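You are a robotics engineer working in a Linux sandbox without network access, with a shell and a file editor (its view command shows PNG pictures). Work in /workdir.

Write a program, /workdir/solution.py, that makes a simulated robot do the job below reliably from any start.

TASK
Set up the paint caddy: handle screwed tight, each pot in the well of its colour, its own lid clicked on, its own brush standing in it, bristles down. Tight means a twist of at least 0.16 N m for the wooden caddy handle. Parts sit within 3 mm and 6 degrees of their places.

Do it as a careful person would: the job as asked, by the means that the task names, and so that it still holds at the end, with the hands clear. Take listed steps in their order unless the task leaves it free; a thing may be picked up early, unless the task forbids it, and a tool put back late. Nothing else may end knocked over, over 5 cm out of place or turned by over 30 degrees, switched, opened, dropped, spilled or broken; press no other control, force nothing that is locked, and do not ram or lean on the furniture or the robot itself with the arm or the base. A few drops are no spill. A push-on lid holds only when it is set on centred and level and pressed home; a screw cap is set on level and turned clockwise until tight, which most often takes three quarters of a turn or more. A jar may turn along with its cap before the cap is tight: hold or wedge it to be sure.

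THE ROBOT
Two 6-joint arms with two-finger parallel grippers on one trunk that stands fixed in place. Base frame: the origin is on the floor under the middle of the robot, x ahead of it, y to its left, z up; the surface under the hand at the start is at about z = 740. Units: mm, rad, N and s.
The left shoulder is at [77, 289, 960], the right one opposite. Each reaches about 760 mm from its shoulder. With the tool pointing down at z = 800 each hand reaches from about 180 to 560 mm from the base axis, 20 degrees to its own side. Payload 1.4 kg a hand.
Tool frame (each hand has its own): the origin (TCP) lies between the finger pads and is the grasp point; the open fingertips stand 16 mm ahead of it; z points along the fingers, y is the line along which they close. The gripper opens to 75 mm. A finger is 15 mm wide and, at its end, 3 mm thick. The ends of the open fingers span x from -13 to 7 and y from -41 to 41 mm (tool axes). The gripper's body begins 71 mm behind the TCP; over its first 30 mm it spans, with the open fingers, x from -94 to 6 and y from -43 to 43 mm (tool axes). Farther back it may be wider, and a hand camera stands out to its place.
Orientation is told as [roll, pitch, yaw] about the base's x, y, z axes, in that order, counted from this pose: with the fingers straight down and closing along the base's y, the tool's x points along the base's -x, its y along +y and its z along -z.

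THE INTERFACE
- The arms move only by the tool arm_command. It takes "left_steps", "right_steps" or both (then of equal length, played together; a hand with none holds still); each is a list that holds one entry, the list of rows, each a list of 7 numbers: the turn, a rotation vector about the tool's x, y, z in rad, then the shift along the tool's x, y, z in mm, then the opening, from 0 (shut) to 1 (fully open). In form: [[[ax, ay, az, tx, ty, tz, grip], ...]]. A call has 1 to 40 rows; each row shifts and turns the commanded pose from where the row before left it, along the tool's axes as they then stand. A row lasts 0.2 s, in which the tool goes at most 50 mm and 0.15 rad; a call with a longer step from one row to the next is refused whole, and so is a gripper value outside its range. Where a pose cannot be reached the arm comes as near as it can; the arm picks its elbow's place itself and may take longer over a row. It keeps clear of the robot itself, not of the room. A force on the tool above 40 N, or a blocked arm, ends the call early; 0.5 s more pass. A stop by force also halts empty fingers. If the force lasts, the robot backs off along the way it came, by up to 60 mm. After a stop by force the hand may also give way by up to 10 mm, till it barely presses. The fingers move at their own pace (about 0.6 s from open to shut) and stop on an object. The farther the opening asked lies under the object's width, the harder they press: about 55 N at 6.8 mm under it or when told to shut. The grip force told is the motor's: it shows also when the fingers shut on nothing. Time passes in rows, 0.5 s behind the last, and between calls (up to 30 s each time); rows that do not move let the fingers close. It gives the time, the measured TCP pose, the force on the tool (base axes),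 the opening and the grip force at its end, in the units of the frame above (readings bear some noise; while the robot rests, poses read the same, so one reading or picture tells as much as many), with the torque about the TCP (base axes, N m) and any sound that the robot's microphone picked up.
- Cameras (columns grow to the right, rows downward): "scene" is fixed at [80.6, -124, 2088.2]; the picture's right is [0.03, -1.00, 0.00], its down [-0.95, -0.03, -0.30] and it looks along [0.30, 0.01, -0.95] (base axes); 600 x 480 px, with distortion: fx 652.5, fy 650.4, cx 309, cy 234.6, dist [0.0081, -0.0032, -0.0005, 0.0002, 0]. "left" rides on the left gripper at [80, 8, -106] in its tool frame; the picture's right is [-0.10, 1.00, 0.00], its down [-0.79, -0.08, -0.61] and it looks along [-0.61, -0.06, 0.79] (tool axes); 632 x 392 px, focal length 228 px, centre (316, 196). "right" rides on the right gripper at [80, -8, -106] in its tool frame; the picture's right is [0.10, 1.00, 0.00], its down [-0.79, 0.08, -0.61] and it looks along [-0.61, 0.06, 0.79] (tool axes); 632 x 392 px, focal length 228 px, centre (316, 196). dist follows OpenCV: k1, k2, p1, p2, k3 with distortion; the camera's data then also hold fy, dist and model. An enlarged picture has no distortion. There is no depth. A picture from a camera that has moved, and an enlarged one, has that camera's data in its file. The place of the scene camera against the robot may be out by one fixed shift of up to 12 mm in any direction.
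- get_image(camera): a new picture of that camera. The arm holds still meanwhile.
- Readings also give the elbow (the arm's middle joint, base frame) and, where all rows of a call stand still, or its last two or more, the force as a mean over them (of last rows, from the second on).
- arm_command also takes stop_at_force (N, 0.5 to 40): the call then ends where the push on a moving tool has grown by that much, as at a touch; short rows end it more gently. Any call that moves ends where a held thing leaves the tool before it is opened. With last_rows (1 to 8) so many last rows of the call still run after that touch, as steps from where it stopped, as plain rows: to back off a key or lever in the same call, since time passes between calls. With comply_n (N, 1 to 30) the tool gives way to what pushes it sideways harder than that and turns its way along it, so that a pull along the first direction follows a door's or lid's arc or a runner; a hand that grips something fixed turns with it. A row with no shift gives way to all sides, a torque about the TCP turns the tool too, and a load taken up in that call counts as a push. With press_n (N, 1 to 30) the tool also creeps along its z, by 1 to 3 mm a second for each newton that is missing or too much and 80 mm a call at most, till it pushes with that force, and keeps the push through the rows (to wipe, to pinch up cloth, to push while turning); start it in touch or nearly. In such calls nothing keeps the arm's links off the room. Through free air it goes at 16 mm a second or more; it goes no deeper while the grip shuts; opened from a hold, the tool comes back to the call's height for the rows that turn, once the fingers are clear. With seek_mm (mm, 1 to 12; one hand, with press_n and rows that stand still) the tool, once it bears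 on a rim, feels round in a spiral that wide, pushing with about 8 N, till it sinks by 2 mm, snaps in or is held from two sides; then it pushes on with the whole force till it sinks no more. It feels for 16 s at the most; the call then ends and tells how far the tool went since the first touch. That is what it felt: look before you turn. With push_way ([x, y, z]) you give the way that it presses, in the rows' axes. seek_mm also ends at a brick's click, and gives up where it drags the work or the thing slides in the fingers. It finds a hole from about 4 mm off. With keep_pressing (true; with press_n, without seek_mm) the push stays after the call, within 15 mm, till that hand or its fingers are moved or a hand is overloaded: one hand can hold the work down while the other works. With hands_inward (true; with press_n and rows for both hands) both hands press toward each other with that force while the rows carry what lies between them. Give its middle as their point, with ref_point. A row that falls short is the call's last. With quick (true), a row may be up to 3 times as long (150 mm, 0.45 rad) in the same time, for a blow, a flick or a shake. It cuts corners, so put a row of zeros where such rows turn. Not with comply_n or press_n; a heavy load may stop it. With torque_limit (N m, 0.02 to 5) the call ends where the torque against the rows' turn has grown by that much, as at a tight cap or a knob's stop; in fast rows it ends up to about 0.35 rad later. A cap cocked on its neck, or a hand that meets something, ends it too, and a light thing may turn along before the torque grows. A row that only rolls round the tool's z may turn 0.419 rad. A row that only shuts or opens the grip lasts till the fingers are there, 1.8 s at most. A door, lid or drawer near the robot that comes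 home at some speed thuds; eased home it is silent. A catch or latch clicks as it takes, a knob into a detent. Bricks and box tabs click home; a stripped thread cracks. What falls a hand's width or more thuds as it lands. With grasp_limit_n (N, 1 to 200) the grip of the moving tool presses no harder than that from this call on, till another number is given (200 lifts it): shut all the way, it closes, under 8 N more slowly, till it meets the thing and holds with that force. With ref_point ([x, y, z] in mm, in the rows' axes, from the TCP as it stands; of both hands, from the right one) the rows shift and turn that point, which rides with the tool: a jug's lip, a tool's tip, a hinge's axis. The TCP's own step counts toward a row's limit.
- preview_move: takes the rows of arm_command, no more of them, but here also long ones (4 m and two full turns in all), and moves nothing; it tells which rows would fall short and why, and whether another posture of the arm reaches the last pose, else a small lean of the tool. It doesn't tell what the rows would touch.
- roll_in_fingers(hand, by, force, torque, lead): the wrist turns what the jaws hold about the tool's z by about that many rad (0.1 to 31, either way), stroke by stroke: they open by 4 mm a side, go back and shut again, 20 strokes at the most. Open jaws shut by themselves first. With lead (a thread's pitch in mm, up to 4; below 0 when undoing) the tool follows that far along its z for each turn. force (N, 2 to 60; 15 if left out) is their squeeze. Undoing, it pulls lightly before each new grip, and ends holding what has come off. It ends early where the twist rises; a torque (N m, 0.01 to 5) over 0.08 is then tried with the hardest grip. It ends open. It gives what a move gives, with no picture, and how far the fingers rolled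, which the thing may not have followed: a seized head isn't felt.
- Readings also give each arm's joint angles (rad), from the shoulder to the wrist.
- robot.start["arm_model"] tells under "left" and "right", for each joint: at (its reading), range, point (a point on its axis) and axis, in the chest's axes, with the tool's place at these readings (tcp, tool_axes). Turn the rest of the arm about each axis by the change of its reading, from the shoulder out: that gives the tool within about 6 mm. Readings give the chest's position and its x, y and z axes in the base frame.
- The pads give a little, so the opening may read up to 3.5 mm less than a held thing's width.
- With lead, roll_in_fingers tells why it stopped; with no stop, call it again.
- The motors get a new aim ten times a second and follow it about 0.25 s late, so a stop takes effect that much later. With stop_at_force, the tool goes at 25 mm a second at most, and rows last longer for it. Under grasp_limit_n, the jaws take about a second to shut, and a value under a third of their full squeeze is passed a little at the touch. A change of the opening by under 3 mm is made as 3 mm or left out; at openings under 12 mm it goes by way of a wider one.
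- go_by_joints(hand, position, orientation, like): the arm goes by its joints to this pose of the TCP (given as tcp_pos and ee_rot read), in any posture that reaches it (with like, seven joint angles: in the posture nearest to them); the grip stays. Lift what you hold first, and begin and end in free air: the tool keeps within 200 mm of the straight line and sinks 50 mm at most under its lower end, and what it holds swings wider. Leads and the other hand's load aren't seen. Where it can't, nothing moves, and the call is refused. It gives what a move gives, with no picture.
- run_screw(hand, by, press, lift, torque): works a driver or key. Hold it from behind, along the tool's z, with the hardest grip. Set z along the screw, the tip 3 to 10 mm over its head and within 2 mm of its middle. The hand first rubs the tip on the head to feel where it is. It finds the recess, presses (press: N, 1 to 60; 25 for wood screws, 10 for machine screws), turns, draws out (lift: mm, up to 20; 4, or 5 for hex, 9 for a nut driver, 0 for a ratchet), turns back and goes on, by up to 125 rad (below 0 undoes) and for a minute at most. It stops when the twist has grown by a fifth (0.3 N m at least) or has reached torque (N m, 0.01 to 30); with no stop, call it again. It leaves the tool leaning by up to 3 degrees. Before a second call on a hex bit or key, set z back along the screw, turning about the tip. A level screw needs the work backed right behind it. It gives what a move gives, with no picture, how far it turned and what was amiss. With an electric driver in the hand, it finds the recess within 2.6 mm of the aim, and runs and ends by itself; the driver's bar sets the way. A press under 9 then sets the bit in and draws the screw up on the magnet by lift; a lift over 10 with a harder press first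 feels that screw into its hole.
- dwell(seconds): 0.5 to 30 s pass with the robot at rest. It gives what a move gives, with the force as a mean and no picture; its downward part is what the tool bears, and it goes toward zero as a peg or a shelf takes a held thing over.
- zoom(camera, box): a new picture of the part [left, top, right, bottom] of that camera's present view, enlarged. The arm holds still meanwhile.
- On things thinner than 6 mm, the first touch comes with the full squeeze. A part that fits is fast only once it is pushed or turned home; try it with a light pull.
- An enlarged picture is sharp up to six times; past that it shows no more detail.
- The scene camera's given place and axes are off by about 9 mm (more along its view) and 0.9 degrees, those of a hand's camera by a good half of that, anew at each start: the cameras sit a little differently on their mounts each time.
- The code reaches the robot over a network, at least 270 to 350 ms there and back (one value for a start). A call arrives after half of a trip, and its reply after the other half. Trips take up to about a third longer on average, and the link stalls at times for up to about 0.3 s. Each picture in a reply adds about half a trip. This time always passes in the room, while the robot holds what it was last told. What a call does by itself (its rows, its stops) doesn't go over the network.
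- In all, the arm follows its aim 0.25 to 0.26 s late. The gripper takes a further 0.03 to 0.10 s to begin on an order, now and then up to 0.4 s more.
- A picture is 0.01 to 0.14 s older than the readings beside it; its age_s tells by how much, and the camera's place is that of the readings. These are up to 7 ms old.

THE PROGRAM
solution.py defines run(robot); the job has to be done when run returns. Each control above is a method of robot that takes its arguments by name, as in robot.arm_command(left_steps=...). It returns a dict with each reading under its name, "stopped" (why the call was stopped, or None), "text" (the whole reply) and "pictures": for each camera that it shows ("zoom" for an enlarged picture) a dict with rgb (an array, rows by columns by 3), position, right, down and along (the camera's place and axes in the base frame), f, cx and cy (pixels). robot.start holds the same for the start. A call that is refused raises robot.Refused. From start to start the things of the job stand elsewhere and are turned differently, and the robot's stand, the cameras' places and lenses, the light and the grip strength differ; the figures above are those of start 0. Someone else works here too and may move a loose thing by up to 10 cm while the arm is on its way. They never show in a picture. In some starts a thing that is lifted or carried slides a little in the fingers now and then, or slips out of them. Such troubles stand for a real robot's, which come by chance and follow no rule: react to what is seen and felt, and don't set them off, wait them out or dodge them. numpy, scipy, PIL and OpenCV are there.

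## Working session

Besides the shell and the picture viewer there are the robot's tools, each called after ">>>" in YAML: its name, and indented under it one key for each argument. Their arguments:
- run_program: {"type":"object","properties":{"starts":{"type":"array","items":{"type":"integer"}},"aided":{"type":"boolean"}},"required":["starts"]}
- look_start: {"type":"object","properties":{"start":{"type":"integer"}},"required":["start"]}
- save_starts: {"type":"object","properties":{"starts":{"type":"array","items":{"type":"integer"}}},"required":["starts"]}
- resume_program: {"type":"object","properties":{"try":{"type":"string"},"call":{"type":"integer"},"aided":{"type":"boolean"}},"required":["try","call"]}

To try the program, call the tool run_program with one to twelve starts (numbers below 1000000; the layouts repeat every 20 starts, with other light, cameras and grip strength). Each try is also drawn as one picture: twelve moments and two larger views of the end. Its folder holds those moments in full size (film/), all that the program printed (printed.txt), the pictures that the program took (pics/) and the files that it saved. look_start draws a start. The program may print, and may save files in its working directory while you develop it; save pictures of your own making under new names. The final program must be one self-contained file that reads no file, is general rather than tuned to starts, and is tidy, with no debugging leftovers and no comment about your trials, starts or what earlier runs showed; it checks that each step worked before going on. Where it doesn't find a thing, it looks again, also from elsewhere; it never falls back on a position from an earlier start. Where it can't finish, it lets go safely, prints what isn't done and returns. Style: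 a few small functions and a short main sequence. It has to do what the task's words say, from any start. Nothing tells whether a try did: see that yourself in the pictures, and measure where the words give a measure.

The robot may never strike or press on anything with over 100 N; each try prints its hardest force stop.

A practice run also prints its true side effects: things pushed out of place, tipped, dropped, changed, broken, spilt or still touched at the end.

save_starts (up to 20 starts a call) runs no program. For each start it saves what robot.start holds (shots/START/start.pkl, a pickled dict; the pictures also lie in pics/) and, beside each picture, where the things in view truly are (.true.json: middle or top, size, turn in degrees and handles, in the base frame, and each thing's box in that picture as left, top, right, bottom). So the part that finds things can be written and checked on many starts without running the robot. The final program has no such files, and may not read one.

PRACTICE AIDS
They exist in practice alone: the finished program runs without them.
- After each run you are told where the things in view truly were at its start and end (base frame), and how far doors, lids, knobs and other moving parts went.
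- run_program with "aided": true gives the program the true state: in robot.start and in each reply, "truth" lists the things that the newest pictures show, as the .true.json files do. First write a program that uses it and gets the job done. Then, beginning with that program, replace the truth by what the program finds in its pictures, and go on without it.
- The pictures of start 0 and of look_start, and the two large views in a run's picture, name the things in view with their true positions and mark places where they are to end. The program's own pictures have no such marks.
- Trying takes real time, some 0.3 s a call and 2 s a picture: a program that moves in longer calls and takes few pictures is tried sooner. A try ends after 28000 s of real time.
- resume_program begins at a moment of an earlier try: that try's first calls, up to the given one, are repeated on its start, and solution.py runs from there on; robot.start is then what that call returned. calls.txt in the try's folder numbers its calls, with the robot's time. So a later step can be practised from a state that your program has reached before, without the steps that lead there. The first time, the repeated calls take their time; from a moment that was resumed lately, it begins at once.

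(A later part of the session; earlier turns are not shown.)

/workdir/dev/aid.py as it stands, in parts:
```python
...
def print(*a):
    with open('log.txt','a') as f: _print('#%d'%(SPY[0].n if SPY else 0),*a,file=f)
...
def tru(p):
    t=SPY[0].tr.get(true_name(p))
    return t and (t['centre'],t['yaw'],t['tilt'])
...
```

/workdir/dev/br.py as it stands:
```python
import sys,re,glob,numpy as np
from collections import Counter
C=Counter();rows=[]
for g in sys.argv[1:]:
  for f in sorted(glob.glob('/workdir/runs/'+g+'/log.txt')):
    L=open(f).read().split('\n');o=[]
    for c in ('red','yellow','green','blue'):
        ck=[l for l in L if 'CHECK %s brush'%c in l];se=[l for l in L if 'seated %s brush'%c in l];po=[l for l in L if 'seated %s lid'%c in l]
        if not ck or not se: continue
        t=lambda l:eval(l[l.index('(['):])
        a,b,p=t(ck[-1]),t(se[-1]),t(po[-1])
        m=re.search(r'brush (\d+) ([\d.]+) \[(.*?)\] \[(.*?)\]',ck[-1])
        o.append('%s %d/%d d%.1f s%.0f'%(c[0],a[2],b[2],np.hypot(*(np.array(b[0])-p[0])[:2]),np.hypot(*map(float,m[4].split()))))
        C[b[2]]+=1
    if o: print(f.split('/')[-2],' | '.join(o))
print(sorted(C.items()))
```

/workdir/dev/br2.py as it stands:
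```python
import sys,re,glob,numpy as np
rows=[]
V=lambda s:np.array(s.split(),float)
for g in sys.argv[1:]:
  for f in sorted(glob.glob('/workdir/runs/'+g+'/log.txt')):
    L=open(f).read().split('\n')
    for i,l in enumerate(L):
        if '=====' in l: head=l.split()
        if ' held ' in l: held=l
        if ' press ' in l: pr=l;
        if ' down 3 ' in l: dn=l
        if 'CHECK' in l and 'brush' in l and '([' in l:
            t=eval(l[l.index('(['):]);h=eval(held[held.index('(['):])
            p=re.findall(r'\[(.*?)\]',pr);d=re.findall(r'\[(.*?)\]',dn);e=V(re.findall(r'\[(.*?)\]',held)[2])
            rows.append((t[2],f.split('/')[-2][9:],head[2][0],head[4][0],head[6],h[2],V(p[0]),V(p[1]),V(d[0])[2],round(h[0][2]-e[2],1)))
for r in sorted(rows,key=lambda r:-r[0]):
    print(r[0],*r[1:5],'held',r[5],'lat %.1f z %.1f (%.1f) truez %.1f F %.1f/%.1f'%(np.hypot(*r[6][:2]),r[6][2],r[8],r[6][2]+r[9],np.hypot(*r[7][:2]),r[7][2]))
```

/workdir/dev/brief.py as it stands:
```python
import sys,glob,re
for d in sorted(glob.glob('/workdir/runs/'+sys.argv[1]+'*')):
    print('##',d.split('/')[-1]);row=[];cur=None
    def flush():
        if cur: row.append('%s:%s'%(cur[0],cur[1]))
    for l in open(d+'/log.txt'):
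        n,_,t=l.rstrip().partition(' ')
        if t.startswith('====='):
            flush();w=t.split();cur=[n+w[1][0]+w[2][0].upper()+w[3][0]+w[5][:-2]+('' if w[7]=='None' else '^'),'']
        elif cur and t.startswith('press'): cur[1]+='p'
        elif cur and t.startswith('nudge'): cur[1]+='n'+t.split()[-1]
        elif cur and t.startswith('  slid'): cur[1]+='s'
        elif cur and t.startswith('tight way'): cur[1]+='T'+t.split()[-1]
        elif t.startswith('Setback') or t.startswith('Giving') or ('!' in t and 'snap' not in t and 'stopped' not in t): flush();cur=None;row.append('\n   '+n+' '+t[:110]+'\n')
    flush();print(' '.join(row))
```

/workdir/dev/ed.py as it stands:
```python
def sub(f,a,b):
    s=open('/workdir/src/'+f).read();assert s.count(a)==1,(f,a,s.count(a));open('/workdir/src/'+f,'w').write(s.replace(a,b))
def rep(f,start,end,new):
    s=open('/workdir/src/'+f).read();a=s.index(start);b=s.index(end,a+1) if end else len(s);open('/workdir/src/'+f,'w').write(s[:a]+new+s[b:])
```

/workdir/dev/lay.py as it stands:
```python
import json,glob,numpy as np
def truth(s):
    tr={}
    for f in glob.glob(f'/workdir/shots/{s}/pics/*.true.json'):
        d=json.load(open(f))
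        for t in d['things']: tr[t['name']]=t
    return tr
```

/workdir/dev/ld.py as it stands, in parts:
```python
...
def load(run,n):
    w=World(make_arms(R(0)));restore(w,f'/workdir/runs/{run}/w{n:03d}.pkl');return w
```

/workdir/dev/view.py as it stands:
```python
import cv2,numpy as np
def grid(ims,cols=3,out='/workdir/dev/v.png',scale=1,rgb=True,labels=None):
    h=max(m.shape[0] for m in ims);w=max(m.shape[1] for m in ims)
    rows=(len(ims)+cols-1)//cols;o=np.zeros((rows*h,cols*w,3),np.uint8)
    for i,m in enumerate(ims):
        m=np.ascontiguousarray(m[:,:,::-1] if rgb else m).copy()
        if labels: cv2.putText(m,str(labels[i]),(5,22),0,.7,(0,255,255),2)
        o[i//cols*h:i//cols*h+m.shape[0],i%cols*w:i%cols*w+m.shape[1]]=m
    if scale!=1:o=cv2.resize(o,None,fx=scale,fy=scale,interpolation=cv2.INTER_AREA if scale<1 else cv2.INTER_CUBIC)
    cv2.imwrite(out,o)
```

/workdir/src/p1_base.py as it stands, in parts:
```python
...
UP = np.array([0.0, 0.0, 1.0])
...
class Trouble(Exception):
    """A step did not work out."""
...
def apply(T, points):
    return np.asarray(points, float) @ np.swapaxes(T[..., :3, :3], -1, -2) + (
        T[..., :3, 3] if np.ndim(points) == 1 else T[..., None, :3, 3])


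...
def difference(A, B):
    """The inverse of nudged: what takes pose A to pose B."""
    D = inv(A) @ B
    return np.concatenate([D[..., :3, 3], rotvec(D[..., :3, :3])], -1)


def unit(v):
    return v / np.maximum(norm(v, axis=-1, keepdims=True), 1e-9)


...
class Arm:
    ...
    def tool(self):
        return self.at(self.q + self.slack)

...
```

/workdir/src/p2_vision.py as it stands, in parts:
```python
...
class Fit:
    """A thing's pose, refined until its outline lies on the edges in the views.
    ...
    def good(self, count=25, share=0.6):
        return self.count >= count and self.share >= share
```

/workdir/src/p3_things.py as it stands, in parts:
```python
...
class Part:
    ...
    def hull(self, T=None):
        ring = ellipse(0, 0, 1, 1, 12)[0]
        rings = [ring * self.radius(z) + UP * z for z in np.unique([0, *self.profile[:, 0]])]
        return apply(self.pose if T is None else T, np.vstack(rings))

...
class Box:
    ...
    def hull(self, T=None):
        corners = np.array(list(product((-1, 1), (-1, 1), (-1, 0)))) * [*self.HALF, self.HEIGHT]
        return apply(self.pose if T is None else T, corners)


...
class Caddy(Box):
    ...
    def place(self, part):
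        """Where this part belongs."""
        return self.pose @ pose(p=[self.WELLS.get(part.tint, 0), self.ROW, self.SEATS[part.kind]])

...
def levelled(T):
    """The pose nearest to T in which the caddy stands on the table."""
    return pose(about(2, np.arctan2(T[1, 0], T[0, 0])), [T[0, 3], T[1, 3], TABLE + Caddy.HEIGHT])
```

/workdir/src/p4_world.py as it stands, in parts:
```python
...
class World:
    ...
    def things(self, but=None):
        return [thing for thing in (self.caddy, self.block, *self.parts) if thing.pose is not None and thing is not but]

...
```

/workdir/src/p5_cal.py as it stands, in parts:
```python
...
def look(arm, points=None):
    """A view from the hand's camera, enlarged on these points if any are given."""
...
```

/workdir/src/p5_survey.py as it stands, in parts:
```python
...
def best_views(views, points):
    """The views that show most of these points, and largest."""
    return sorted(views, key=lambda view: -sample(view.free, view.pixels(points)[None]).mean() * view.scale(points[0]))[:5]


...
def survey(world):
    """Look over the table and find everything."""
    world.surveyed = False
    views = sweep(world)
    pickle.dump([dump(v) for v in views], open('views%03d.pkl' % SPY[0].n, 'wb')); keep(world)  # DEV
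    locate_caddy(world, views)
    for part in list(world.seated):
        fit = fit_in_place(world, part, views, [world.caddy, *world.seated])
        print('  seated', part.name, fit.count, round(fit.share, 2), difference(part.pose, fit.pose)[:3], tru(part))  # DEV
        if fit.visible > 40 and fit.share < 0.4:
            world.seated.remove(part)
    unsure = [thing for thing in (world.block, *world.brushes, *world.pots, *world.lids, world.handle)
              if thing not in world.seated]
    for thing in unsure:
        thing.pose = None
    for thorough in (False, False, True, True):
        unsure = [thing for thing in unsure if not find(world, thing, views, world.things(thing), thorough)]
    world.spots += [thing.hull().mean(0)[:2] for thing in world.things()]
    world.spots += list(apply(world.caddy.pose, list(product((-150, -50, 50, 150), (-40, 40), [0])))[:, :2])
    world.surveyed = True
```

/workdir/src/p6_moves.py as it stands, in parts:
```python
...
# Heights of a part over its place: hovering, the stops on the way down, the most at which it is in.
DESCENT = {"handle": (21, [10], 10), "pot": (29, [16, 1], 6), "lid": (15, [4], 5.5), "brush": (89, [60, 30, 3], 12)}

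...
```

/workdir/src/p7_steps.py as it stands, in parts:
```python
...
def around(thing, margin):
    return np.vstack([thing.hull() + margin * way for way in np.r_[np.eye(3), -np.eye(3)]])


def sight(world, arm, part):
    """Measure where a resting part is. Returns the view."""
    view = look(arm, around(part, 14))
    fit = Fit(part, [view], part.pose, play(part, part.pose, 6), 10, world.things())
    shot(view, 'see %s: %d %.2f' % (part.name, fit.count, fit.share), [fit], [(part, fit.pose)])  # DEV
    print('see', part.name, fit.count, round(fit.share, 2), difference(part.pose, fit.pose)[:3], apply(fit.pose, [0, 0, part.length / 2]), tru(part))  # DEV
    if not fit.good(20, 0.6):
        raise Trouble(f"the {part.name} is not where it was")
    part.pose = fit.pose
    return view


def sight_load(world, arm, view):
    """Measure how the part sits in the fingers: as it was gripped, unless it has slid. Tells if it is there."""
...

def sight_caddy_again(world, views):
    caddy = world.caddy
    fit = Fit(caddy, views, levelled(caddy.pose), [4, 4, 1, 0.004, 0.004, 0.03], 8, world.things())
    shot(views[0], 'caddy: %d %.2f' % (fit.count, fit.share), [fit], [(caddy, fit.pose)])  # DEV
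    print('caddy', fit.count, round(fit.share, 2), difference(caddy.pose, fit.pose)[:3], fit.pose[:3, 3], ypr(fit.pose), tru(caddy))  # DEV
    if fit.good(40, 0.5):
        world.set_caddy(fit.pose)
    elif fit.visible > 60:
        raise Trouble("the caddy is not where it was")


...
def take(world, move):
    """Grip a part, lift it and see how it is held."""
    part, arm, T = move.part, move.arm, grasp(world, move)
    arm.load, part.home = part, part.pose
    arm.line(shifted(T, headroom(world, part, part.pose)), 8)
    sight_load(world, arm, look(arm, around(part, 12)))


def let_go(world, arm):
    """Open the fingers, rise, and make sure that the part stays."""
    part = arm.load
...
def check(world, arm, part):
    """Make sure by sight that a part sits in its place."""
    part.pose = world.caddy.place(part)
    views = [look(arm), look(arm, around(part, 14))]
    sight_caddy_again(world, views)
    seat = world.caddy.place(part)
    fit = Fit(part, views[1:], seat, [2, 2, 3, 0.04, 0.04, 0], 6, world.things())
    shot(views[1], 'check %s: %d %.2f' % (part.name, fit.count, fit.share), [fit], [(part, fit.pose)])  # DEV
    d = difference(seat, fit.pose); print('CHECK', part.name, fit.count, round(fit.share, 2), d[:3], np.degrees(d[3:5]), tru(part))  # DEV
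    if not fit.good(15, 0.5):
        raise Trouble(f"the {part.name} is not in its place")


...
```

```bash
cd /workdir; ls runs/042_start123/ | grep -E "^d(69|70|80|81)"; ls runs/042_start123/film; python3 -c "
import json;d=json.load(open('shots/0/pics/000_scene.true.json')) if __import__('os').path.exists('shots/0/pics/000_scene.true.json') else None
print(json.dumps(d)[:1800])"; ls shots/0 shots/0/pics
```

```text
d690_caddy.jpg
d690_held_yellow_brush.jpg
d693_caddy.jpg
d693_held_yellow_brush.jpg
d700_caddy.jpg
d700_held_yellow_brush.jpg
d709_caddy.jpg
d709_check_yellow_brush.jpg
d809_see_yellow_brush.jpg
d811_see_yellow_brush.jpg
d816_held_yellow_brush.jpg
d819_caddy.jpg
d819_held_yellow_brush.jpg
00_0s.png
01_47s.png
02_96s.png
03_149s.png
04_234s.png
05_448s.png
06_691s.png
07_908s.png
08_1124s.png
09_1315s.png
10_1620s.png
11_1894s.png
{"time_s": 0.0, "things": [{"name": "paint caddy", "centre": [535.0, -65.0, 764.0], "size": [352.0, 92.0, 48.0], "yaw": -91.0, "tilt": 0, "foot_top_z": [740.0, 788.0], "box": [195, 185, 362, 235]}, {"name": "red paint pot", "centre": [466.0, 194.0, 771.0], "size": [48.0, 48.0, 62.0], "yaw": 69.0, "tilt": 0, "foot_top_z": [740.0, 802.0]}, {"name": "red chubby brush", "centre": [428.0, -357.0, 822.0], "size": [15.0, 15.0, 149.0], "yaw": -58.0, "tilt": 0, "foot_top_z": [748.0, 897.0], "box": [413, 243, 428, 263]}, {"name": "yellow paint pot", "centre": [611.0, 162.0, 771.0], "size": [48.0, 48.0, 62.0], "yaw": 90.0, "tilt": 0, "foot_top_z": [740.0, 802.0], "box": [163, 156, 190, 184]}, {"name": "yellow chubby brush", "centre": [453.0, -396.0, 822.0], "size": [15.0, 15.0, 149.0], "yaw": -58.0, "tilt": 0, "foot_top_z": [748.0, 897.0], "box": [431, 231, 448, 252]}, {"name": "green paint pot", "centre": [498.0, 281.0, 771.0], "size": [48.0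, 48.0, 62.0], "yaw": -71.0, "tilt": 0, "foot_top_z": [740.0, 802.0], "box": [101, 203, 115, 215]}, {"name": "green chubby brush", "centre": [478.0, -434.0, 822.0], "size": [15.0, 15.0, 149.0], "yaw": -58.0, "tilt": 0, "foot_top_z": [748.0, 897.0], "box": [450, 220, 468, 241]}, {"name": "blue paint pot", "centre": [375.0, 276.0, 771.0], "size": [48.0, 48.0, 62.0], "yaw": 108.0, "tilt": 0, "foot_top_z": [740.0, 802.0], "box": [106, 271, 125, 289]}, {"name": "blue chubby brush", "centre": [404.0, -318.0, 822.0], "size": [15.0, 15.0, 149.0], "yaw": -58.0, "tilt": 0, "foot_top_z": [748.0, 897.0], "box": [395, 254, 409, 274]}, {"name": "wooden caddy handle", "centre": [394.0, 52.0, 757.0], "size": [36.0, 36.0, 109.0], "yaw": -2.0, "tilt": 88, "foot_top_z": [737.0, 777.0], "box": [209, 244, 231, 297]}, {"name": "red funnel lid", "centre": [668.0, -1
shots/0:
pics
start.pkl

shots/0/pics:
000_left.json
000_left.png
000_left.true.json
000_right.json
000_right.png
000_right.true.json
000_scene.json
000_scene.png
000_scene.true.json
```

View /workdir/runs/042_start132/film.png

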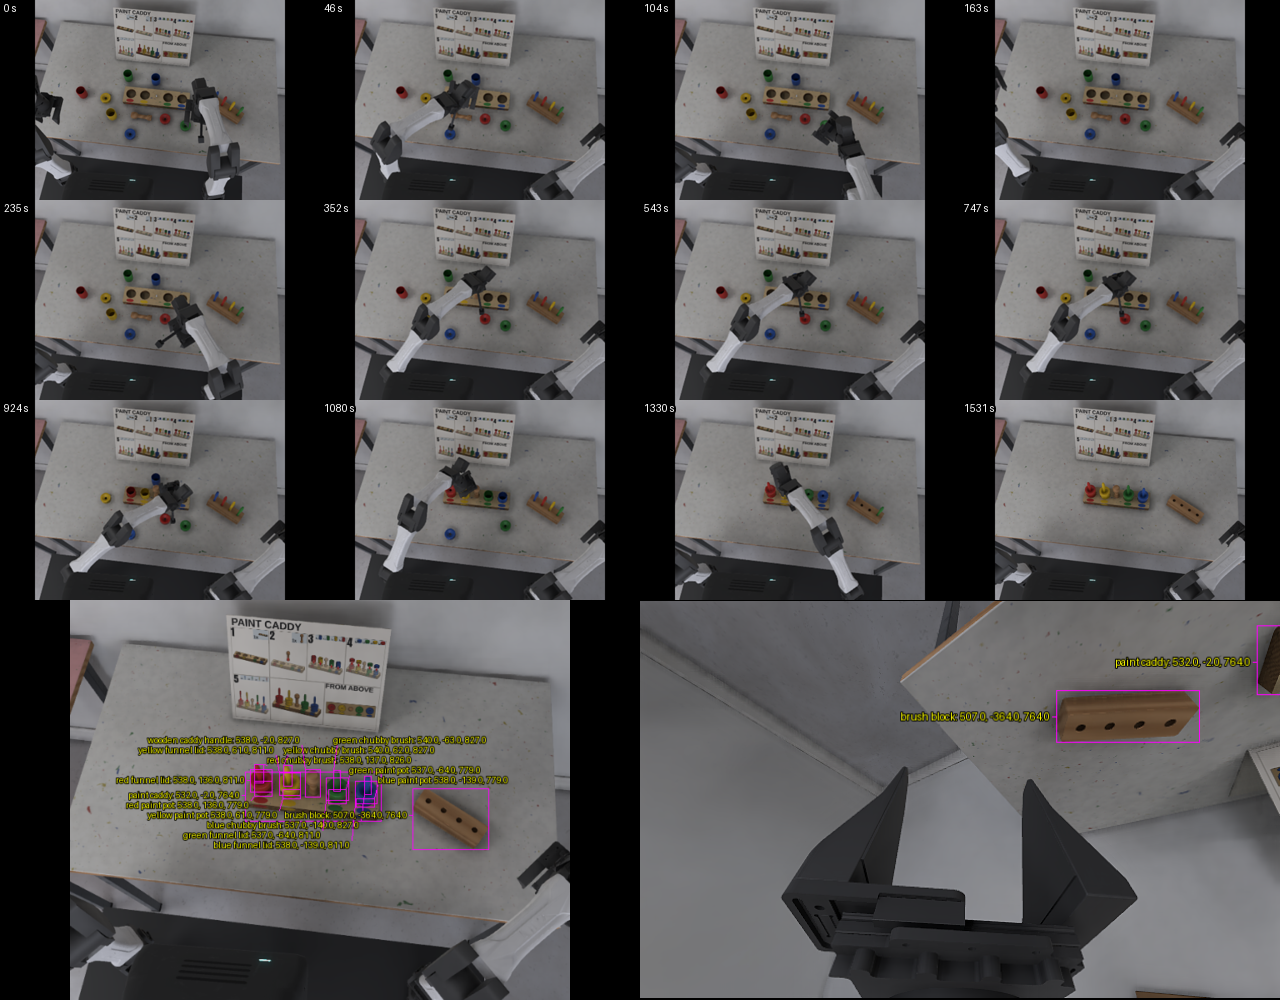

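View /workdir/runs/042_start123/d709_check_yellow_brush.jpg

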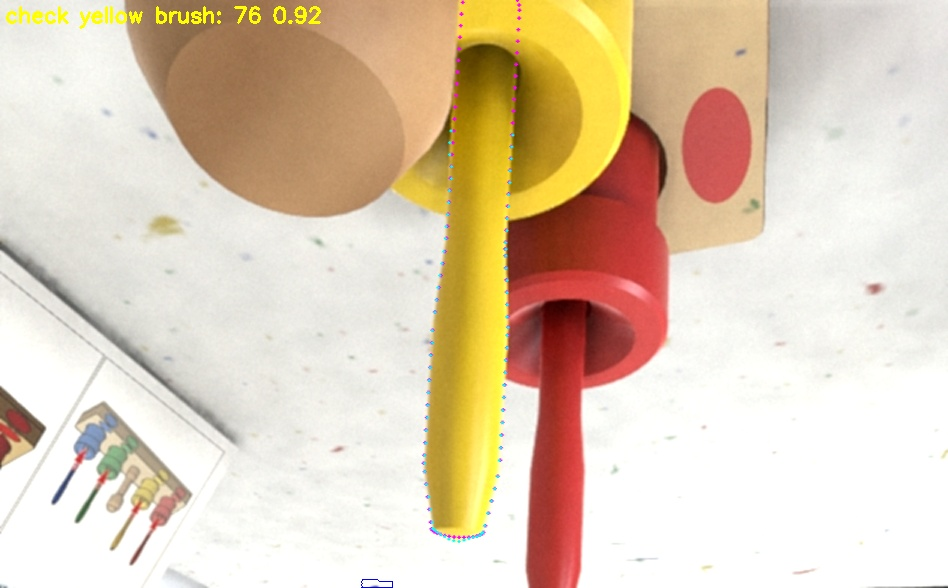

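```bash
cd /workdir; python3 - <<'EOF'
from collections import Counter
R=[l.split() for l in open('/tmp/br.txt')]
for h in range(5):
    print(h,sorted(Counter(int(r[0]) for r in R if int(r[6])==h).items()))
import collections
d=collections.defaultdict(list)
for r in R: d[r[3],int(float(r[4]))//15*15].append(int(r[6]))
for k in sorted(d): print(k,len(d[k]),round(sum(d[k])/len(d[k]),1))
EOF
cat dev/rp.py | head -40; ls runs/042_start132/pics | tail -5; grep -E "^#[0-9]+ (cal|check) " runs/042_start13[12]/log.txt | cut -c1-250
```

```text
0 [(0, 10), (1, 1)]
1 [(0, 11), (1, 6), (2, 2), (3, 4), (4, 3), (5, 1), (11, 2)]
2 [(0, 13), (1, 14), (2, 6), (3, 3), (4, 20), (5, 3), (10, 1), (11, 1)]
3 [(1, 1), (3, 1), (4, 1), (5, 3), (6, 1)]
4 [(11, 1)]
('l', 0) 1 1.0
('l', 15) 2 2.0
('l', 30) 1 1.0
('l', 45) 2 1.5
('l', 60) 1 1.0
('r', 15) 26 1.8
('r', 30) 35 2.1
('r', 45) 32 1.2
('r', 60) 2 1.0
('r', 75) 7 0.7
import sys,glob
d=glob.glob('/workdir/runs/'+sys.argv[1]+'*')[0];side=sys.argv[2]
rep={int(b.split(' ')[0]):b for b in ('\n'+open(d+'/replies.txt').read()).split('\n#')[1:]}
for n in range(int(sys.argv[3]),int(sys.argv[4])+1):
    L=rep[n].split('\n')
    if 'zoom' in L[0] or 'get_image' in L[0]: continue
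    print(L[0][:60],*[l.replace(side+'_','').replace('joint angles','q').replace('contact_force','F') for l in L[1:] if l and not l.startswith(('left','right','chest','stops so')) or l.startswith(side) and any(k in l for k in ('tcp_pos','joint angles','contact_force','hand','width'))])
776_right.png
778_right.json
778_right.png
780_right.json
780_right.png
runs/042_start131/log.txt:#26 cal left [0.9 1.4 1.8 1.4 1.2 2.  1.4 1.6 1.9 0.7 0.9] [462.7  36.1] [-0.   0.  -0.1 -2.3  2.4  3.5] [-3.8  2.9 -5.4] [-0.1  0.   0.   0.8] [-0.3 -0.6]
runs/042_start131/log.txt:#49 cal right [1.1 1.  1.8 0.8 1.3 1.5 0.7 1.3 0.6 1.2 0.9] [448.8  32.5] [-0.   0.1 -0.1  0.8  1.   2.3] [-5.6  2.4  5.8] [ 0.   0.  -0.  -0.1] [ 0.1 -0.7]
runs/042_start131/log.txt:#53 check 160 0.9937888198757764 [-0.4  0.8 -0.9 -0.  -0.   0. ]
runs/042_start132/log.txt:#26 cal left [0.8 0.8 0.7 1.  1.1 1.5 0.4 0.5 0.8 1.  0.9] [520.5  -7.3] [ 0.   0.5 -0.6  2.2 -2.  -0.8] [-2.2  3.2  0.6] [-0.  -0.   0.  -1.9] [-0. -1.]
runs/042_start132/log.txt:#49 cal right [2.7 0.4 1.1 1.3 1.1 2.2 0.6 1.1 0.7 1.4 1. ] [529.2   0.4] [-0.   0.3  0.1  0.6  0.5  1.1] [-2.6 -1.3 -2. ] [-0.1 -0.  -0.  -0.8] [ 0.2 -1. ]
runs/042_start132/log.txt:#53 check 164 0.9939393939393939 [-0.4 -0.5 -0.3 -0.   0.   0. ]
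```

```bash
cd /workdir; cat dev/off.py; ls runs/042_start132/pics | sed -n '200,204p'; f=$(ls runs/042_start132/pics/*zoom*.json | tail -1); echo $f; cat $f | cut -c1-600; grep -n -E "^#(56[0-9]|57[0-9]) " runs/042_start132/calls.txt | head -3; sed -n 575,580p runs/042_start132/calls.txt | cut -c1-150; grep -E "^#5(7[5-9]|8[0-3]) " runs/042_start132/replies.txt | cut -c1-60; ls runs/042_start132/pics | grep -E "^(57|58)"
```

```text
import sys,pickle,glob,time;sys.path.insert(0,'/workdir/dev')
from lay import *
from view import *
for f in sorted(glob.glob('/workdir/src/p[0-9]_*.py')): exec(open(f).read())
np.set_printoptions(precision=2,suppress=True,linewidth=200)
exec(open('/workdir/dev/aid.py').read())
class R:
    def __init__(s,k): s.start=pickle.load(open(f'/workdir/shots/{k}/start.pkl','rb'))
def undump(d):
    v=View(dict(rgb=d['rgb'],f=d['f'][0],cx=d['c'][0]+.5,cy=d['c'][1]+.5),d['T'],d['white']);v.free=np.uint8(d['free'])*255;v.tool=d['tool'];return v
462_zoom.png
464_zoom.json
464_zoom.png
470_zoom.json
470_zoom.png
runs/042_start132/pics/733_zoom.json
{"position": [424.1, -188.0, 991.3], "right": [-0.3931, 0.918, -0.0527], "down": [0.3311, 0.1948, 0.9233], "along": [0.8578, 0.3455, -0.3806], "f": 533.3, "cx": 286.2, "cy": 457.9, "age_s": 0.029}
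575 1214.5 s zoom
576 1217.8 s go_by_joints
577 1223.8 s arm_command
578 1224.1 s zoom
579 1226.6 s arm_command
580 1227.1 s zoom
#575 zoom {'camera': 'right', 'box': [230.99414474927198, 82
#576 go_by_joints {'hand': 'right', 'position': [534.9, -135
#577 arm_command {'right_steps': 25}
#578 zoom {'camera': 'right', 'box': [249.1756546251876, 0.0
#579 arm_command {'right_steps': 6}
#580 zoom {'camera': 'right', 'box': [213.66404612324078, 0.
#581 arm_command {'right_steps': 8}
#582 arm_command {'right_steps': 7}
#583 arm_command {'right_steps': 2, 'grasp_limit_n': 20}
572_left.json
572_left.png
573_zoom.json
573_zoom.png
576_zoom.json
576_zoom.png
578_zoom.json
578_zoom.png
583_zoom.json
583_zoom.png
585_right.json
585_right.png
586_zoom.json
586_zoom.png
589_right.json
589_right.png
```

```bash
cd /workdir; cat >> dev/aid.py <<'EOF'
class Assembly:
    def __init__(s,world): s.w=world
    def outline(s,eye):
        c=s.w.caddy;S=np.array([0,c.ROW,0.]);t,p,a,n=s.w.handle.outline(eye-S)
        return [np.concatenate(x) for x in zip(c.outline(eye),(t,p+S,a,n))]
def tv(arm,T):
    ahead=unit((arm.tool[:3,3]-(arm.tool@arm.eye)[:3,3])*[1,1,0]);z=T[:3,2]
    return '(%.1f,%.1f)'%(np.degrees(z@ahead),np.degrees(z@np.cross(UP,ahead)))
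def diag(tag,world,arm,part,views,asm=True):
    if part.kind!='brush': return
    f=Fit(part,views[-1:],part.pose,[4,4,3,.1,.1,0],5,world.things());sd=np.degrees(np.sqrt(np.diag(f.covariance)[3:5]))
    o=['DIAG',tag,part.tint,arm.side,'est',tv(arm,part.pose),'free',tv(arm,f.pose),'sd%.1f'%sd.max()]
    if asm:
        for th,ot in ((world.caddy,world.things()),(Assembly(world),[t for t in world.things(world.caddy)])):
            g=Fit(th,views,levelled(world.caddy.pose),[4,4,4,.05,.05,.03],6,ot);o+=[tv(arm,g.pose),'sd%.1f'%np.degrees(np.sqrt(np.diag(g.covariance)[3:5])).max()]
    ahead=unit((arm.tool[:3,3]-(arm.tool@arm.eye)[:3,3])*[1,1,0])
    print(*o,'dir %.0f'%np.degrees(np.arctan2(ahead[1],ahead[0])),'true',(tru(part) or [0,0,-1])[2])
EOF
cat > /tmp/e.py <<'EOF'
exec(open('/workdir/dev/ed.py').read())
sub('p6_moves.py','"brush": (89, [60, 30, 3], 12)','"brush": (89, [60, 30, 0], 12)')
sub('p7_steps.py','''    part.pose = fit.pose
    return view
''','''    part.pose = fit.pose
    diag('see', world, arm, part, [view], False)  # DEV
    return view
''')
sub('p7_steps.py','''    sight_caddy_again(world, views)
    seat = world.caddy.place(part)
    if part.kind == "lid":''','''    sight_caddy_again(world, views)
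    diag('hover', world, arm, part, views)  # DEV
    seat = world.caddy.place(part)
    if part.kind == "lid":''')
sub('p7_steps.py','''    sight_load(world, arm, look(arm, around(part, 12)))


def let_go''','''    sight_load(world, arm, look(arm, around(part, 12)))
    if part.kind == 'brush': print('DIAG lift', tv(arm, part.pose), tv(arm, arm.tool @ arm.gripped), tru(part))  # DEV


def let_go''')
sub('p7_steps.py','''    if not fit.good(15, 0.5):
        raise Trouble(f"the {part.name} is not in its place")''','''    diag('check', world, arm, part, views)  # DEV
    if not fit.good(15, 0.5):
        raise Trouble(f"the {part.name} is not in its place")''')
sub('p5_survey.py','''        if fit.visible > 40 and fit.share < 0.4:''','''        if part.kind == 'brush': g = Fit(part, best_views(views, part.hull()), part.pose, [6, 6, 3, .15, .15, 0], 14, world.seated); print('DIAG survey', part.tint, g.count, round(g.share, 2), np.degrees(difference(part.pose, g.pose)[3:5]), apply(g.pose, UP * 74) - apply(part.pose, UP * 74), tru(part))  # DEV
        if fit.visible > 40 and fit.share < 0.4:''')
EOF
python3 /tmp/e.py; dev/build.sh ../dev/aid.py; sed -i 's/ down 3 / down 0 /' dev/br2.py
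```

```text
(no output)
```

>>> run_program:
  starts: [129,130,133,134,135,136]
  aided: true

```text
start 129: the program ran to its end; ended at 1903 s after 912 calls; force stops 0; side effects: none; picture: runs/043_start129/film.png
truly, at the start (base frame, mm): paint caddy middle [485.0, 33.0, 764.0], turned -77.0 degrees; red paint pot middle [418.0, 415.0, 771.0], turned -170.0 degrees; red chubby brush middle [663.0, -209.0, 822.0], turned -83.0 degrees; yellow paint pot middle [420.0, 270.0, 771.0], turned -57.0 degrees; yellow chubby brush middle [669.0, -255.0, 822.0], turned -83.0 degrees; green paint pot middle [659.0, 25.0, 771.0], turned 113.0 degrees; green chubby brush middle [674.0, -301.0, 822.0], turned -83.0 degrees; blue paint pot middle [598.0, 411.0, 771.0], turned -49.0 degrees; blue chubby brush middle [658.0, -164.0, 822.0], turned -83.0 degrees; wooden caddy handle middle [488.0, -211.0, 757.0], turned -165.0 degrees; red funnel lid middle [328.0, -190.0, 751.0], turned 65.0 degrees; yellow funnel lid middle [572.0, 270.0, 751.0], turned -67.0 degrees; green funnel lid middle [378.0, -303.0, 751.0], turned -86.0 degrees; blue funnel lid middle [323.0, 288.0, 751.0], turned 41.0 degrees; brush block middle [666.0, -232.0, 764.0], turned -83.0 degrees
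truly, at the end (base frame, mm): paint caddy middle [486.0, 33.0, 764.0], turned -78.0 degrees; red paint pot middle [462.0, 167.0, 779.0], turned 155.0 degrees; red chubby brush middle [463.0, 167.0, 826.0], turned -40.0 degrees; yellow paint pot middle [479.0, 95.0, 779.0], turned -110.0 degrees; yellow chubby brush middle [478.0, 95.0, 826.0], turned 19.0 degrees; green paint pot middle [506.0, -27.0, 779.0], turned -175.0 degrees; green chubby brush middle [505.0, -27.0, 827.0], turned -33.0 degrees; blue paint pot middle [521.0, -100.0, 779.0], turned -110.0 degrees; blue chubby brush middle [520.0, -100.0, 826.0], turned -70.0 degrees; wooden caddy handle middle [492.0, 34.0, 827.0], turned 108.0 degrees; red funnel lid middle [462.0, 167.0, 811.0], turned 110.0 degrees; yellow funnel lid middle [479.0, 95.0, 811.0], turned -103.0 degrees; green funnel lid middle [506.0, -27.0, 811.0], turned 11.0 degrees; blue funnel lid middle [521.0, -100.0, 811.0], turned -48.0 degrees
Setback: the fingers missed the handle
Setback: the green lid is not where it was
Not done: []

start 130: the program ran to its end; ended at 1351 s after 513 calls; force stops 0; side effects: none; picture: runs/043_start130/film.png
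truly, at the start (base frame, mm): paint caddy middle [463.0, 111.0, 764.0], turned -85.0 degrees; red paint pot middle [494.0, 467.0, 771.0], turned -97.0 degrees; red chubby brush middle [498.0, -217.0, 822.0], turned -98.0 degrees; yellow paint pot middle [681.0, 420.0, 771.0], turned 130.0 degrees; yellow chubby brush middle [491.0, -263.0, 822.0], turned -98.0 degrees; green paint pot middle [349.0, 215.0, 771.0], turned -180.0 degrees; green chubby brush middle [485.0, -308.0, 822.0], turned -98.0 degrees; blue paint pot middle [587.0, 85.0, 771.0], turned -84.0 degrees; blue chubby brush middle [504.0, -172.0, 822.0], turned -98.0 degrees; wooden caddy handle middle [609.0, -238.0, 757.0], turned -35.0 degrees; red funnel lid middle [596.0, -32.0, 751.0], turned 135.0 degrees; yellow funnel lid middle [330.0, 329.0, 751.0], turned 63.0 degrees; green funnel lid middle [331.0, 107.0, 751.0], turned -112.0 degrees; blue funnel lid middle [597.0, 297.0, 751.0], turned -67.0 degrees; brush block middle [495.0, -240.0, 764.0], turned -98.0 degrees
truly, at the end (base frame, mm): paint caddy middle [463.0, 111.0, 764.0], turned -85.0 degrees; red paint pot middle [494.0, 467.0, 771.0], turned -97.0 degrees; red chubby brush middle [498.0, -217.0, 822.0], turned -98.0 degrees; yellow paint pot middle [681.0, 420.0, 771.0], turned 130.0 degrees; yellow chubby brush middle [491.0, -263.0, 822.0], turned -98.0 degrees; green paint pot middle [349.0, 215.0, 771.0], turned -180.0 degrees; green chubby brush middle [485.0, -308.0, 822.0], turned -98.0 degrees; blue paint pot middle [587.0, 85.0, 771.0], turned -84.0 degrees; blue chubby brush middle [504.0, -172.0, 822.0], turned -98.0 degrees; wooden caddy handle middle [780.0, -290.0, 757.0], turned 180.0 degrees; red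 funnel lid middle [596.0, -32.0, 751.0], turned 135.0 degrees; yellow funnel lid middle [330.0, 329.0, 751.0], turned 63.0 degrees; green funnel lid middle [331.0, 107.0, 751.0], turned -112.0 degrees; blue funnel lid middle [597.0, 297.0, 751.0], turned -67.0 degrees
Setback: the brown handle is not where it was
Setback: the fingers missed the brown handle
Setback: the brown handle is not to be seen
Setback: the brown handle is not to be seen
Setback: the brown handle is not to be seen
Setback: the brown handle is not to be seen
Setback: the brown handle is not to be seen
Setback: the brown handle is not to be seen
Setback: the brown handle is not to be seen
Setback: the brown handle is not to be seen
Not done: ['brown handle', 'red pot', 'yellow pot', 'green pot', 'blue pot', 'red lid', 'yellow lid', 'green lid', 'blue lid', 'red brush', 'yellow brush', 'green brush', 'blue brush']

start 133: the program ran to its end; ended at 1833 s after 873 calls; force stops 0; side effects: none; picture: runs/043_start133/film.png
truly, at the start (base frame, mm): paint caddy middle [527.0, 79.0, 764.0], turned 122.0 degrees; red paint pot middle [279.0, 277.0, 771.0], turned -134.0 degrees; red chubby brush middle [546.0, -226.0, 822.0], turned -69.0 degrees; yellow paint pot middle [531.0, 411.0, 771.0], turned -8.0 degrees; yellow chubby brush middle [563.0, -270.0, 822.0], turned -69.0 degrees; green paint pot middle [654.0, 371.0, 771.0], turned -8.0 degrees; green chubby brush middle [579.0, -313.0, 822.0], turned -69.0 degrees; blue paint pot middle [336.0, 157.0, 771.0], turned -32.0 degrees; blue chubby brush middle [530.0, -183.0, 822.0], turned -69.0 degrees; wooden caddy handle middle [440.0, -153.0, 757.0], turned -111.0 degrees; red funnel lid middle [347.0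, -237.0, 751.0], turned -159.0 degrees; yellow funnel lid middle [331.0, 397.0, 751.0], turned 131.0 degrees; green funnel lid middle [290.0, -112.0, 751.0], turned 116.0 degrees; blue funnel lid middle [313.0, 8.0, 751.0], turned -170.0 degrees; brush block middle [555.0, -248.0, 764.0], turned -69.0 degrees
truly, at the end (base frame, mm): paint caddy middle [527.0, 77.0, 764.0], turned 122.0 degrees; red paint pot middle [593.0, -42.0, 779.0], turned -173.0 degrees; red chubby brush middle [594.0, -42.0, 826.0], turned -56.0 degrees; yellow paint pot middle [555.0, 22.0, 779.0], turned 97.0 degrees; yellow chubby brush middle [555.0, 23.0, 827.0], turned -38.0 degrees; green paint pot middle [488.0, 127.0, 779.0], turned -50.0 degrees; green chubby brush middle [488.0, 127.0, 826.0], turned -18.0 degrees; blue paint pot middle [450.0, 191.0, 779.0], turned -45.0 degrees; blue chubby brush middle [451.0, 193.0, 827.0], turned -31.0 degrees; wooden caddy handle middle [521.0, 74.0, 827.0], turned -15.0 degrees; red funnel lid middle [593.0, -42.0, 811.0], turned -175.0 degrees; yellow funnel lid middle [555.0, 22.0, 811.0], turned 61.0 degrees; green funnel lid middle [488.0, 127.0, 811.0], turned 89.0 degrees; blue funnel lid middle [450.0, 191.0, 811.0], turned -129.0 degrees
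Setback: a part slipped from the fingers
Setback: a part slipped from the fingers
Not done: []

start 134: the program ran to its end; ended at 1587 s after 745 calls; force stops 0; side effects: none; picture: runs/043_start134/film.png
truly, at the start (base frame, mm): paint caddy middle [430.0, 250.0, 764.0], turned -90.0 degrees; red paint pot middle [460.0, 508.0, 771.0], turned 3.0 degrees; red chubby brush middle [505.0, -41.0, 822.0], turned -58.0 degrees; yellow paint pot middle [574.0, 389.0, 771.0], turned 138.0 degrees; yellow chubby brush middle [529.0, -80.0, 822.0], turned -58.0 degrees; green paint pot middle [590.0, 672.0, 771.0], turned 2.0 degrees; green chubby brush middle [554.0, -119.0, 822.0], turned -58.0 degrees; blue paint pot middle [326.0, 155.0, 771.0], turned -77.0 degrees; blue chubby brush middle [480.0, -2.0, 822.0], turned -58.0 degrees; wooden caddy handle middle [363.0, -219.0, 757.0], turned 74.0 degrees; red funnel lid middle [587.0, 276.0, 751.0], turned 102.0 degrees; yellow funnel lid middle [230.0, 372.0, 751.0], turned -78.0 degrees; green funnel lid middle [367.0, -24.0, 751.0], turned -164.0 degrees; blue funnel lid middle [269.0, 249.0, 751.0], turned 119.0 degrees; brush block middle [517.0, -61.0, 764.0], turned -58.0 degrees
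truly, at the end (base frame, mm): paint caddy middle [430.0, 250.0, 764.0], turned -90.0 degrees; red paint pot middle [436.0, 387.0, 779.0], turned 0.0 degrees; red chubby brush middle [435.0, 386.0, 826.0], turned -11.0 degrees; yellow paint pot middle [436.0, 312.0, 779.0], turned 66.0 degrees; yellow chubby brush middle [435.0, 311.0, 827.0], turned -10.0 degrees; green paint pot middle [436.0, 189.0, 779.0], turned 20.0 degrees; green chubby brush middle [436.0, 190.0, 826.0], turned -28.0 degrees; blue paint pot middle [435.0, 113.0, 779.0], turned -89.0 degrees; blue chubby brush middle [434.0, 113.0, 827.0], turned -46.0 degrees; wooden caddy handle middle [436.0, 250.0, 827.0], turned -32.0 degrees; red funnel lid middle [436.0, 387.0, 811.0], turned 167.0 degrees; yellow funnel lid middle [436.0, 312.0, 811.0], turned -73.0 degrees; green funnel lid middle [436.0, 189.0, 811.0], turned -147.0 degrees; blue funnel lid middle [435.0, 113.0, 811.0], turned 173.0 degrees
Setback: the yellow lid is not where it was
Not done: []

start 135: the program ran to its end; ended at 2068 s after 930 calls; force stops 0; side effects: none; picture: runs/043_start135/film.png
truly, at the start (base frame, mm): paint caddy middle [430.0, 150.0, 764.0], turned -90.0 degrees; red paint pot middle [357.0, 497.0, 771.0], turned 9.0 degrees; red chubby brush middle [531.0, -158.0, 822.0], turned -128.0 degrees; yellow paint pot middle [321.0, 203.0, 771.0], turned 174.0 degrees; yellow chubby brush middle [503.0, -195.0, 822.0], turned -128.0 degrees; green paint pot middle [440.0, 408.0, 771.0], turned -53.0 degrees; green chubby brush middle [475.0, -231.0, 822.0], turned -128.0 degrees; blue paint pot middle [528.0, 169.0, 771.0], turned -39.0 degrees; blue chubby brush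 middle [559.0, -122.0, 822.0], turned -128.0 degrees; wooden caddy handle middle [316.0, 93.0, 757.0], turned -129.0 degrees; red funnel lid middle [364.0, -127.0, 751.0], turned -102.0 degrees; yellow funnel lid middle [332.0, 391.0, 751.0], turned 18.0 degrees; green funnel lid middle [532.0, 34.0, 751.0], turned -23.0 degrees; blue funnel lid middle [230.0, 252.0, 751.0], turned -58.0 degrees; brush block middle [517.0, -176.0, 764.0], turned -128.0 degrees; leaflet middle [694.0, 172.0, 873.0], turned -93.0 degrees
truly, at the end (base frame, mm): paint caddy middle [428.0, 150.0, 764.0], turned -91.0 degrees; red paint pot middle [435.0, 287.0, 779.0], turned -29.0 degrees; red chubby brush middle [435.0, 288.0, 826.0], turned -98.0 degrees; yellow paint pot middle [434.0, 213.0, 779.0], turned -109.0 degrees; yellow chubby brush middle [435.0, 213.0, 827.0], turned -104.0 degrees; green paint pot middle [433.0, 88.0, 779.0], turned -111.0 degrees; green chubby brush middle [433.0, 87.0, 826.0], turned -92.0 degrees; blue paint pot middle [433.0, 13.0, 779.0], turned -71.0 degrees; blue chubby brush middle [433.0, 12.0, 827.0], turned -104.0 degrees; wooden caddy handle middle [434.0, 150.0, 827.0], turned 130.0 degrees; red funnel lid middle [435.0, 287.0, 811.0], turned -29.0 degrees; yellow funnel lid middle [434.0, 213.0, 811.0], turned -85.0 degrees; green funnel lid middle [433.0, 88.0, 811.0], turned -72.0 degrees; blue funnel lid middle [433.0, 13.0, 811.0], turned 177.0 degrees
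Setback: the red lid is not where it was
Setback: the fingers did not get around the green lid
Setback: the blue lid is not where it was
Not done: []

start 136: the program ran to its end; ended at 1867 s after 863 calls; force stops 0; side effects: none; picture: runs/043_start136/film.png
truly, at the start (base frame, mm): paint caddy middle [495.0, 94.0, 764.0], turned -94.0 degrees; red paint pot middle [296.0, 167.0, 771.0], turned 150.0 degrees; red chubby brush middle [494.0, -200.0, 822.0], turned -83.0 degrees; yellow paint pot middle [449.0, 339.0, 771.0], turned -69.0 degrees; yellow chubby brush middle [500.0, -245.0, 822.0], turned -83.0 degrees; green paint pot middle [571.0, 333.0, 771.0], turned -52.0 degrees; green chubby brush middle [506.0, -291.0, 822.0], turned -83.0 degrees; blue paint pot middle [434.0, 498.0, 771.0], turned -175.0 degrees; blue chubby brush middle [489.0, -154.0, 822.0], turned -83.0 degrees; wooden caddy handle middle [643.0, -219.0, 757.0], turned -54.0 degrees; red funnel lid middle [611.0, 239.0, 751.0], turned -98.0 degrees; yellow funnel lid middle [385.0, 73.0, 751.0], turned -30.0 degrees; green funnel lid middle [318.0, -214.0, 751.0], turned 162.0 degrees; blue funnel lid middle [619.0, 31.0, 751.0], turned 55.0 degrees; brush block middle [497.0, -222.0, 764.0], turned -83.0 degrees
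truly, at the end (base frame, mm): paint caddy middle [496.0, 93.0, 764.0], turned -94.0 degrees; red paint pot middle [511.0, 229.0, 779.0], turned 169.0 degrees; red chubby brush middle [512.0, 230.0, 827.0], turned -44.0 degrees; yellow paint pot middle [505.0, 155.0, 779.0], turned -18.0 degrees; yellow chubby brush middle [506.0, 156.0, 826.0], turned -56.0 degrees; green paint pot middle [498.0, 30.0, 779.0], turned -90.0 degrees; green chubby brush middle [498.0, 29.0, 826.0], turned -45.0 degrees; blue paint pot middle [493.0, -43.0, 779.0], turned 103.0 degrees; blue chubby brush middle [493.0, -43.0, 826.0], turned -69.0 degrees; wooden caddy handle middle [502.0, 93.0, 827.0], turned 30.0 degrees; red funnel lid middle [511.0, 229.0, 811.0], turned -96.0 degrees; yellow funnel lid middle [505.0, 155.0, 811.0], turned -68.0 degrees; green funnel lid middle [498.0, 30.0, 811.0], turned -177.0 degrees; blue funnel lid middle [493.0, -43.0, 811.0], turned 27.0 degrees
Setback: the brown handle is not where it was
Setback: the fingers missed the brown handle
Not done: []
```

```bash
cd /workdir; python3 dev/brief.py 043 | cut -c1-330 | head -70; python3 dev/br.py '043*'
```

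```text
## 043_start129
#98bHr9^: #117bHr15^: #136bHl23:ppspspppspspsp 
   #208 Setback: the fingers missed the handle
 #256bHr44^: #275bHl23:pppn0.53 #501rPl0:p #525yPl30:p #549gPl60:p #573bPl38:p #597rLl23:p #624yLl30:p #651gLr23: 
   #654 Setback: the green lid is not where it was
 #702gLr23:pp #733bLl38:p #762rBr52:p #787yBr45:p #813gBr45:p #838bBr45:p
## 043_start130
#98bHr28^: 
   #100 Setback: the brown handle is not where it was
 #147bHr42^: 
   #156 Setback: the fingers missed the brown handle
 
   #205 Setback: the brown handle is not to be seen
 
   #249 Setback: the brown handle is not to be seen
 
   #293 Setback: the brown handle is not to be seen
 
   #337 Setback: the brown handle is not to be seen
 
   #381 Setback: the brown handle is not to be seen
 
   #425 Setback: the brown handle is not to be seen
 
   #469 Setback: the brown handle is not to be seen
 
   #513 Setback: the brown handle is not to be seen

## 043_start133
#98bHr15^: #117bHl23:ppn0.62 #345rPr38:p #372yPl52:pppppppp #438gPl38:ssp #463bPl0:p #487rLr30:ppp #524yLl23:T7.7p #554gLl15: 
   #565 Setback: a part slipped from the fingers
 #613gLl15:p #639bLl15: 
   #650 Setback: a part slipped from the fingers
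 #698bLl15:p #724rBr45:p #750yBr45:p #775gBr45:p #800bBr52:p
## 043_start134
#98bHr36^: #116bHl15:ppn0.44 #343rPl0:p #367yPl30:p #391gPl45:p #414bPl0:p #438rLl30:p #464yLl7: 
   #466 Setback: the yellow lid is not where it was
 #513yLl0:p #541gLl0:sssp #568bLl15:p #596rBl30:p #621yBl45:p #646gBr52:p #671bBl23:p
## 043_start135
#98bHl29^:s #117bHl15:ppppn0.39 #359rPl0:p #383yPl8:p #407gPl0:pp #435bPl15:p #459rLl15: 
   #461 Setback: the red lid is not where it was
 #509rLl30:p #534yLl15:T1.6p #562gLr23: 
   #573 Setback: the fingers did not get around the green lid
 #620gLl15:p #646bLl38^: 
   #666 Setback: the blue lid is not where it was
 #714bLl45^: #732bLl53^: #751bLr15:p #780rBl52:p #806yBl60:p #831gBr30:p #858bBr23:p
## 043_start136
#98bLl38^: #117bHr14^: 
   #123 Setback: the brown handle is not where it was
 #171bHr36^: 
   #180 Setback: the fingers missed the brown handle
 #228bHr34^: #247bHl27^: #268bHl15:ppn0.37 #503rPl8:p #527yPl8:pp #556gPl7:p #580bPl23:p #605rLl23:p #632yLl15:T0.8p #659gLr23:p #687bLr15:p #715rBr75:p #740yBr60:p #765gBr38:p #790bBr23:p
043_start129 r 0/0 d1.0 s1 | y 0/0 d1.0 s1 | g 1/1 d1.0 s1 | b 0/0 d1.0 s2
043_start133 r 0/0 d1.0 s1 | y 1/1 d1.0 s1 | g 0/0 d0.0 s1 | b 5/5 d2.2 s2
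043_start134 r 0/0 d1.4 s0 | y 1/1 d1.4 s2 | g 0/0 d1.0 s0 | b 1/1 d1.0 s0
043_start135 r 0/0 d1.0 s1 | y 1/1 d1.0 s1 | g 0/0 d1.0 s1 | b 1/1 d1.0 s1
043_start136 r 1/1 d1.4 s0 | y 0/0 d1.4 s1 | g 0/0 d1.0 s1 | b 0/0 d0.0 s1
[(0, 12), (1, 7), (5, 1)]
```

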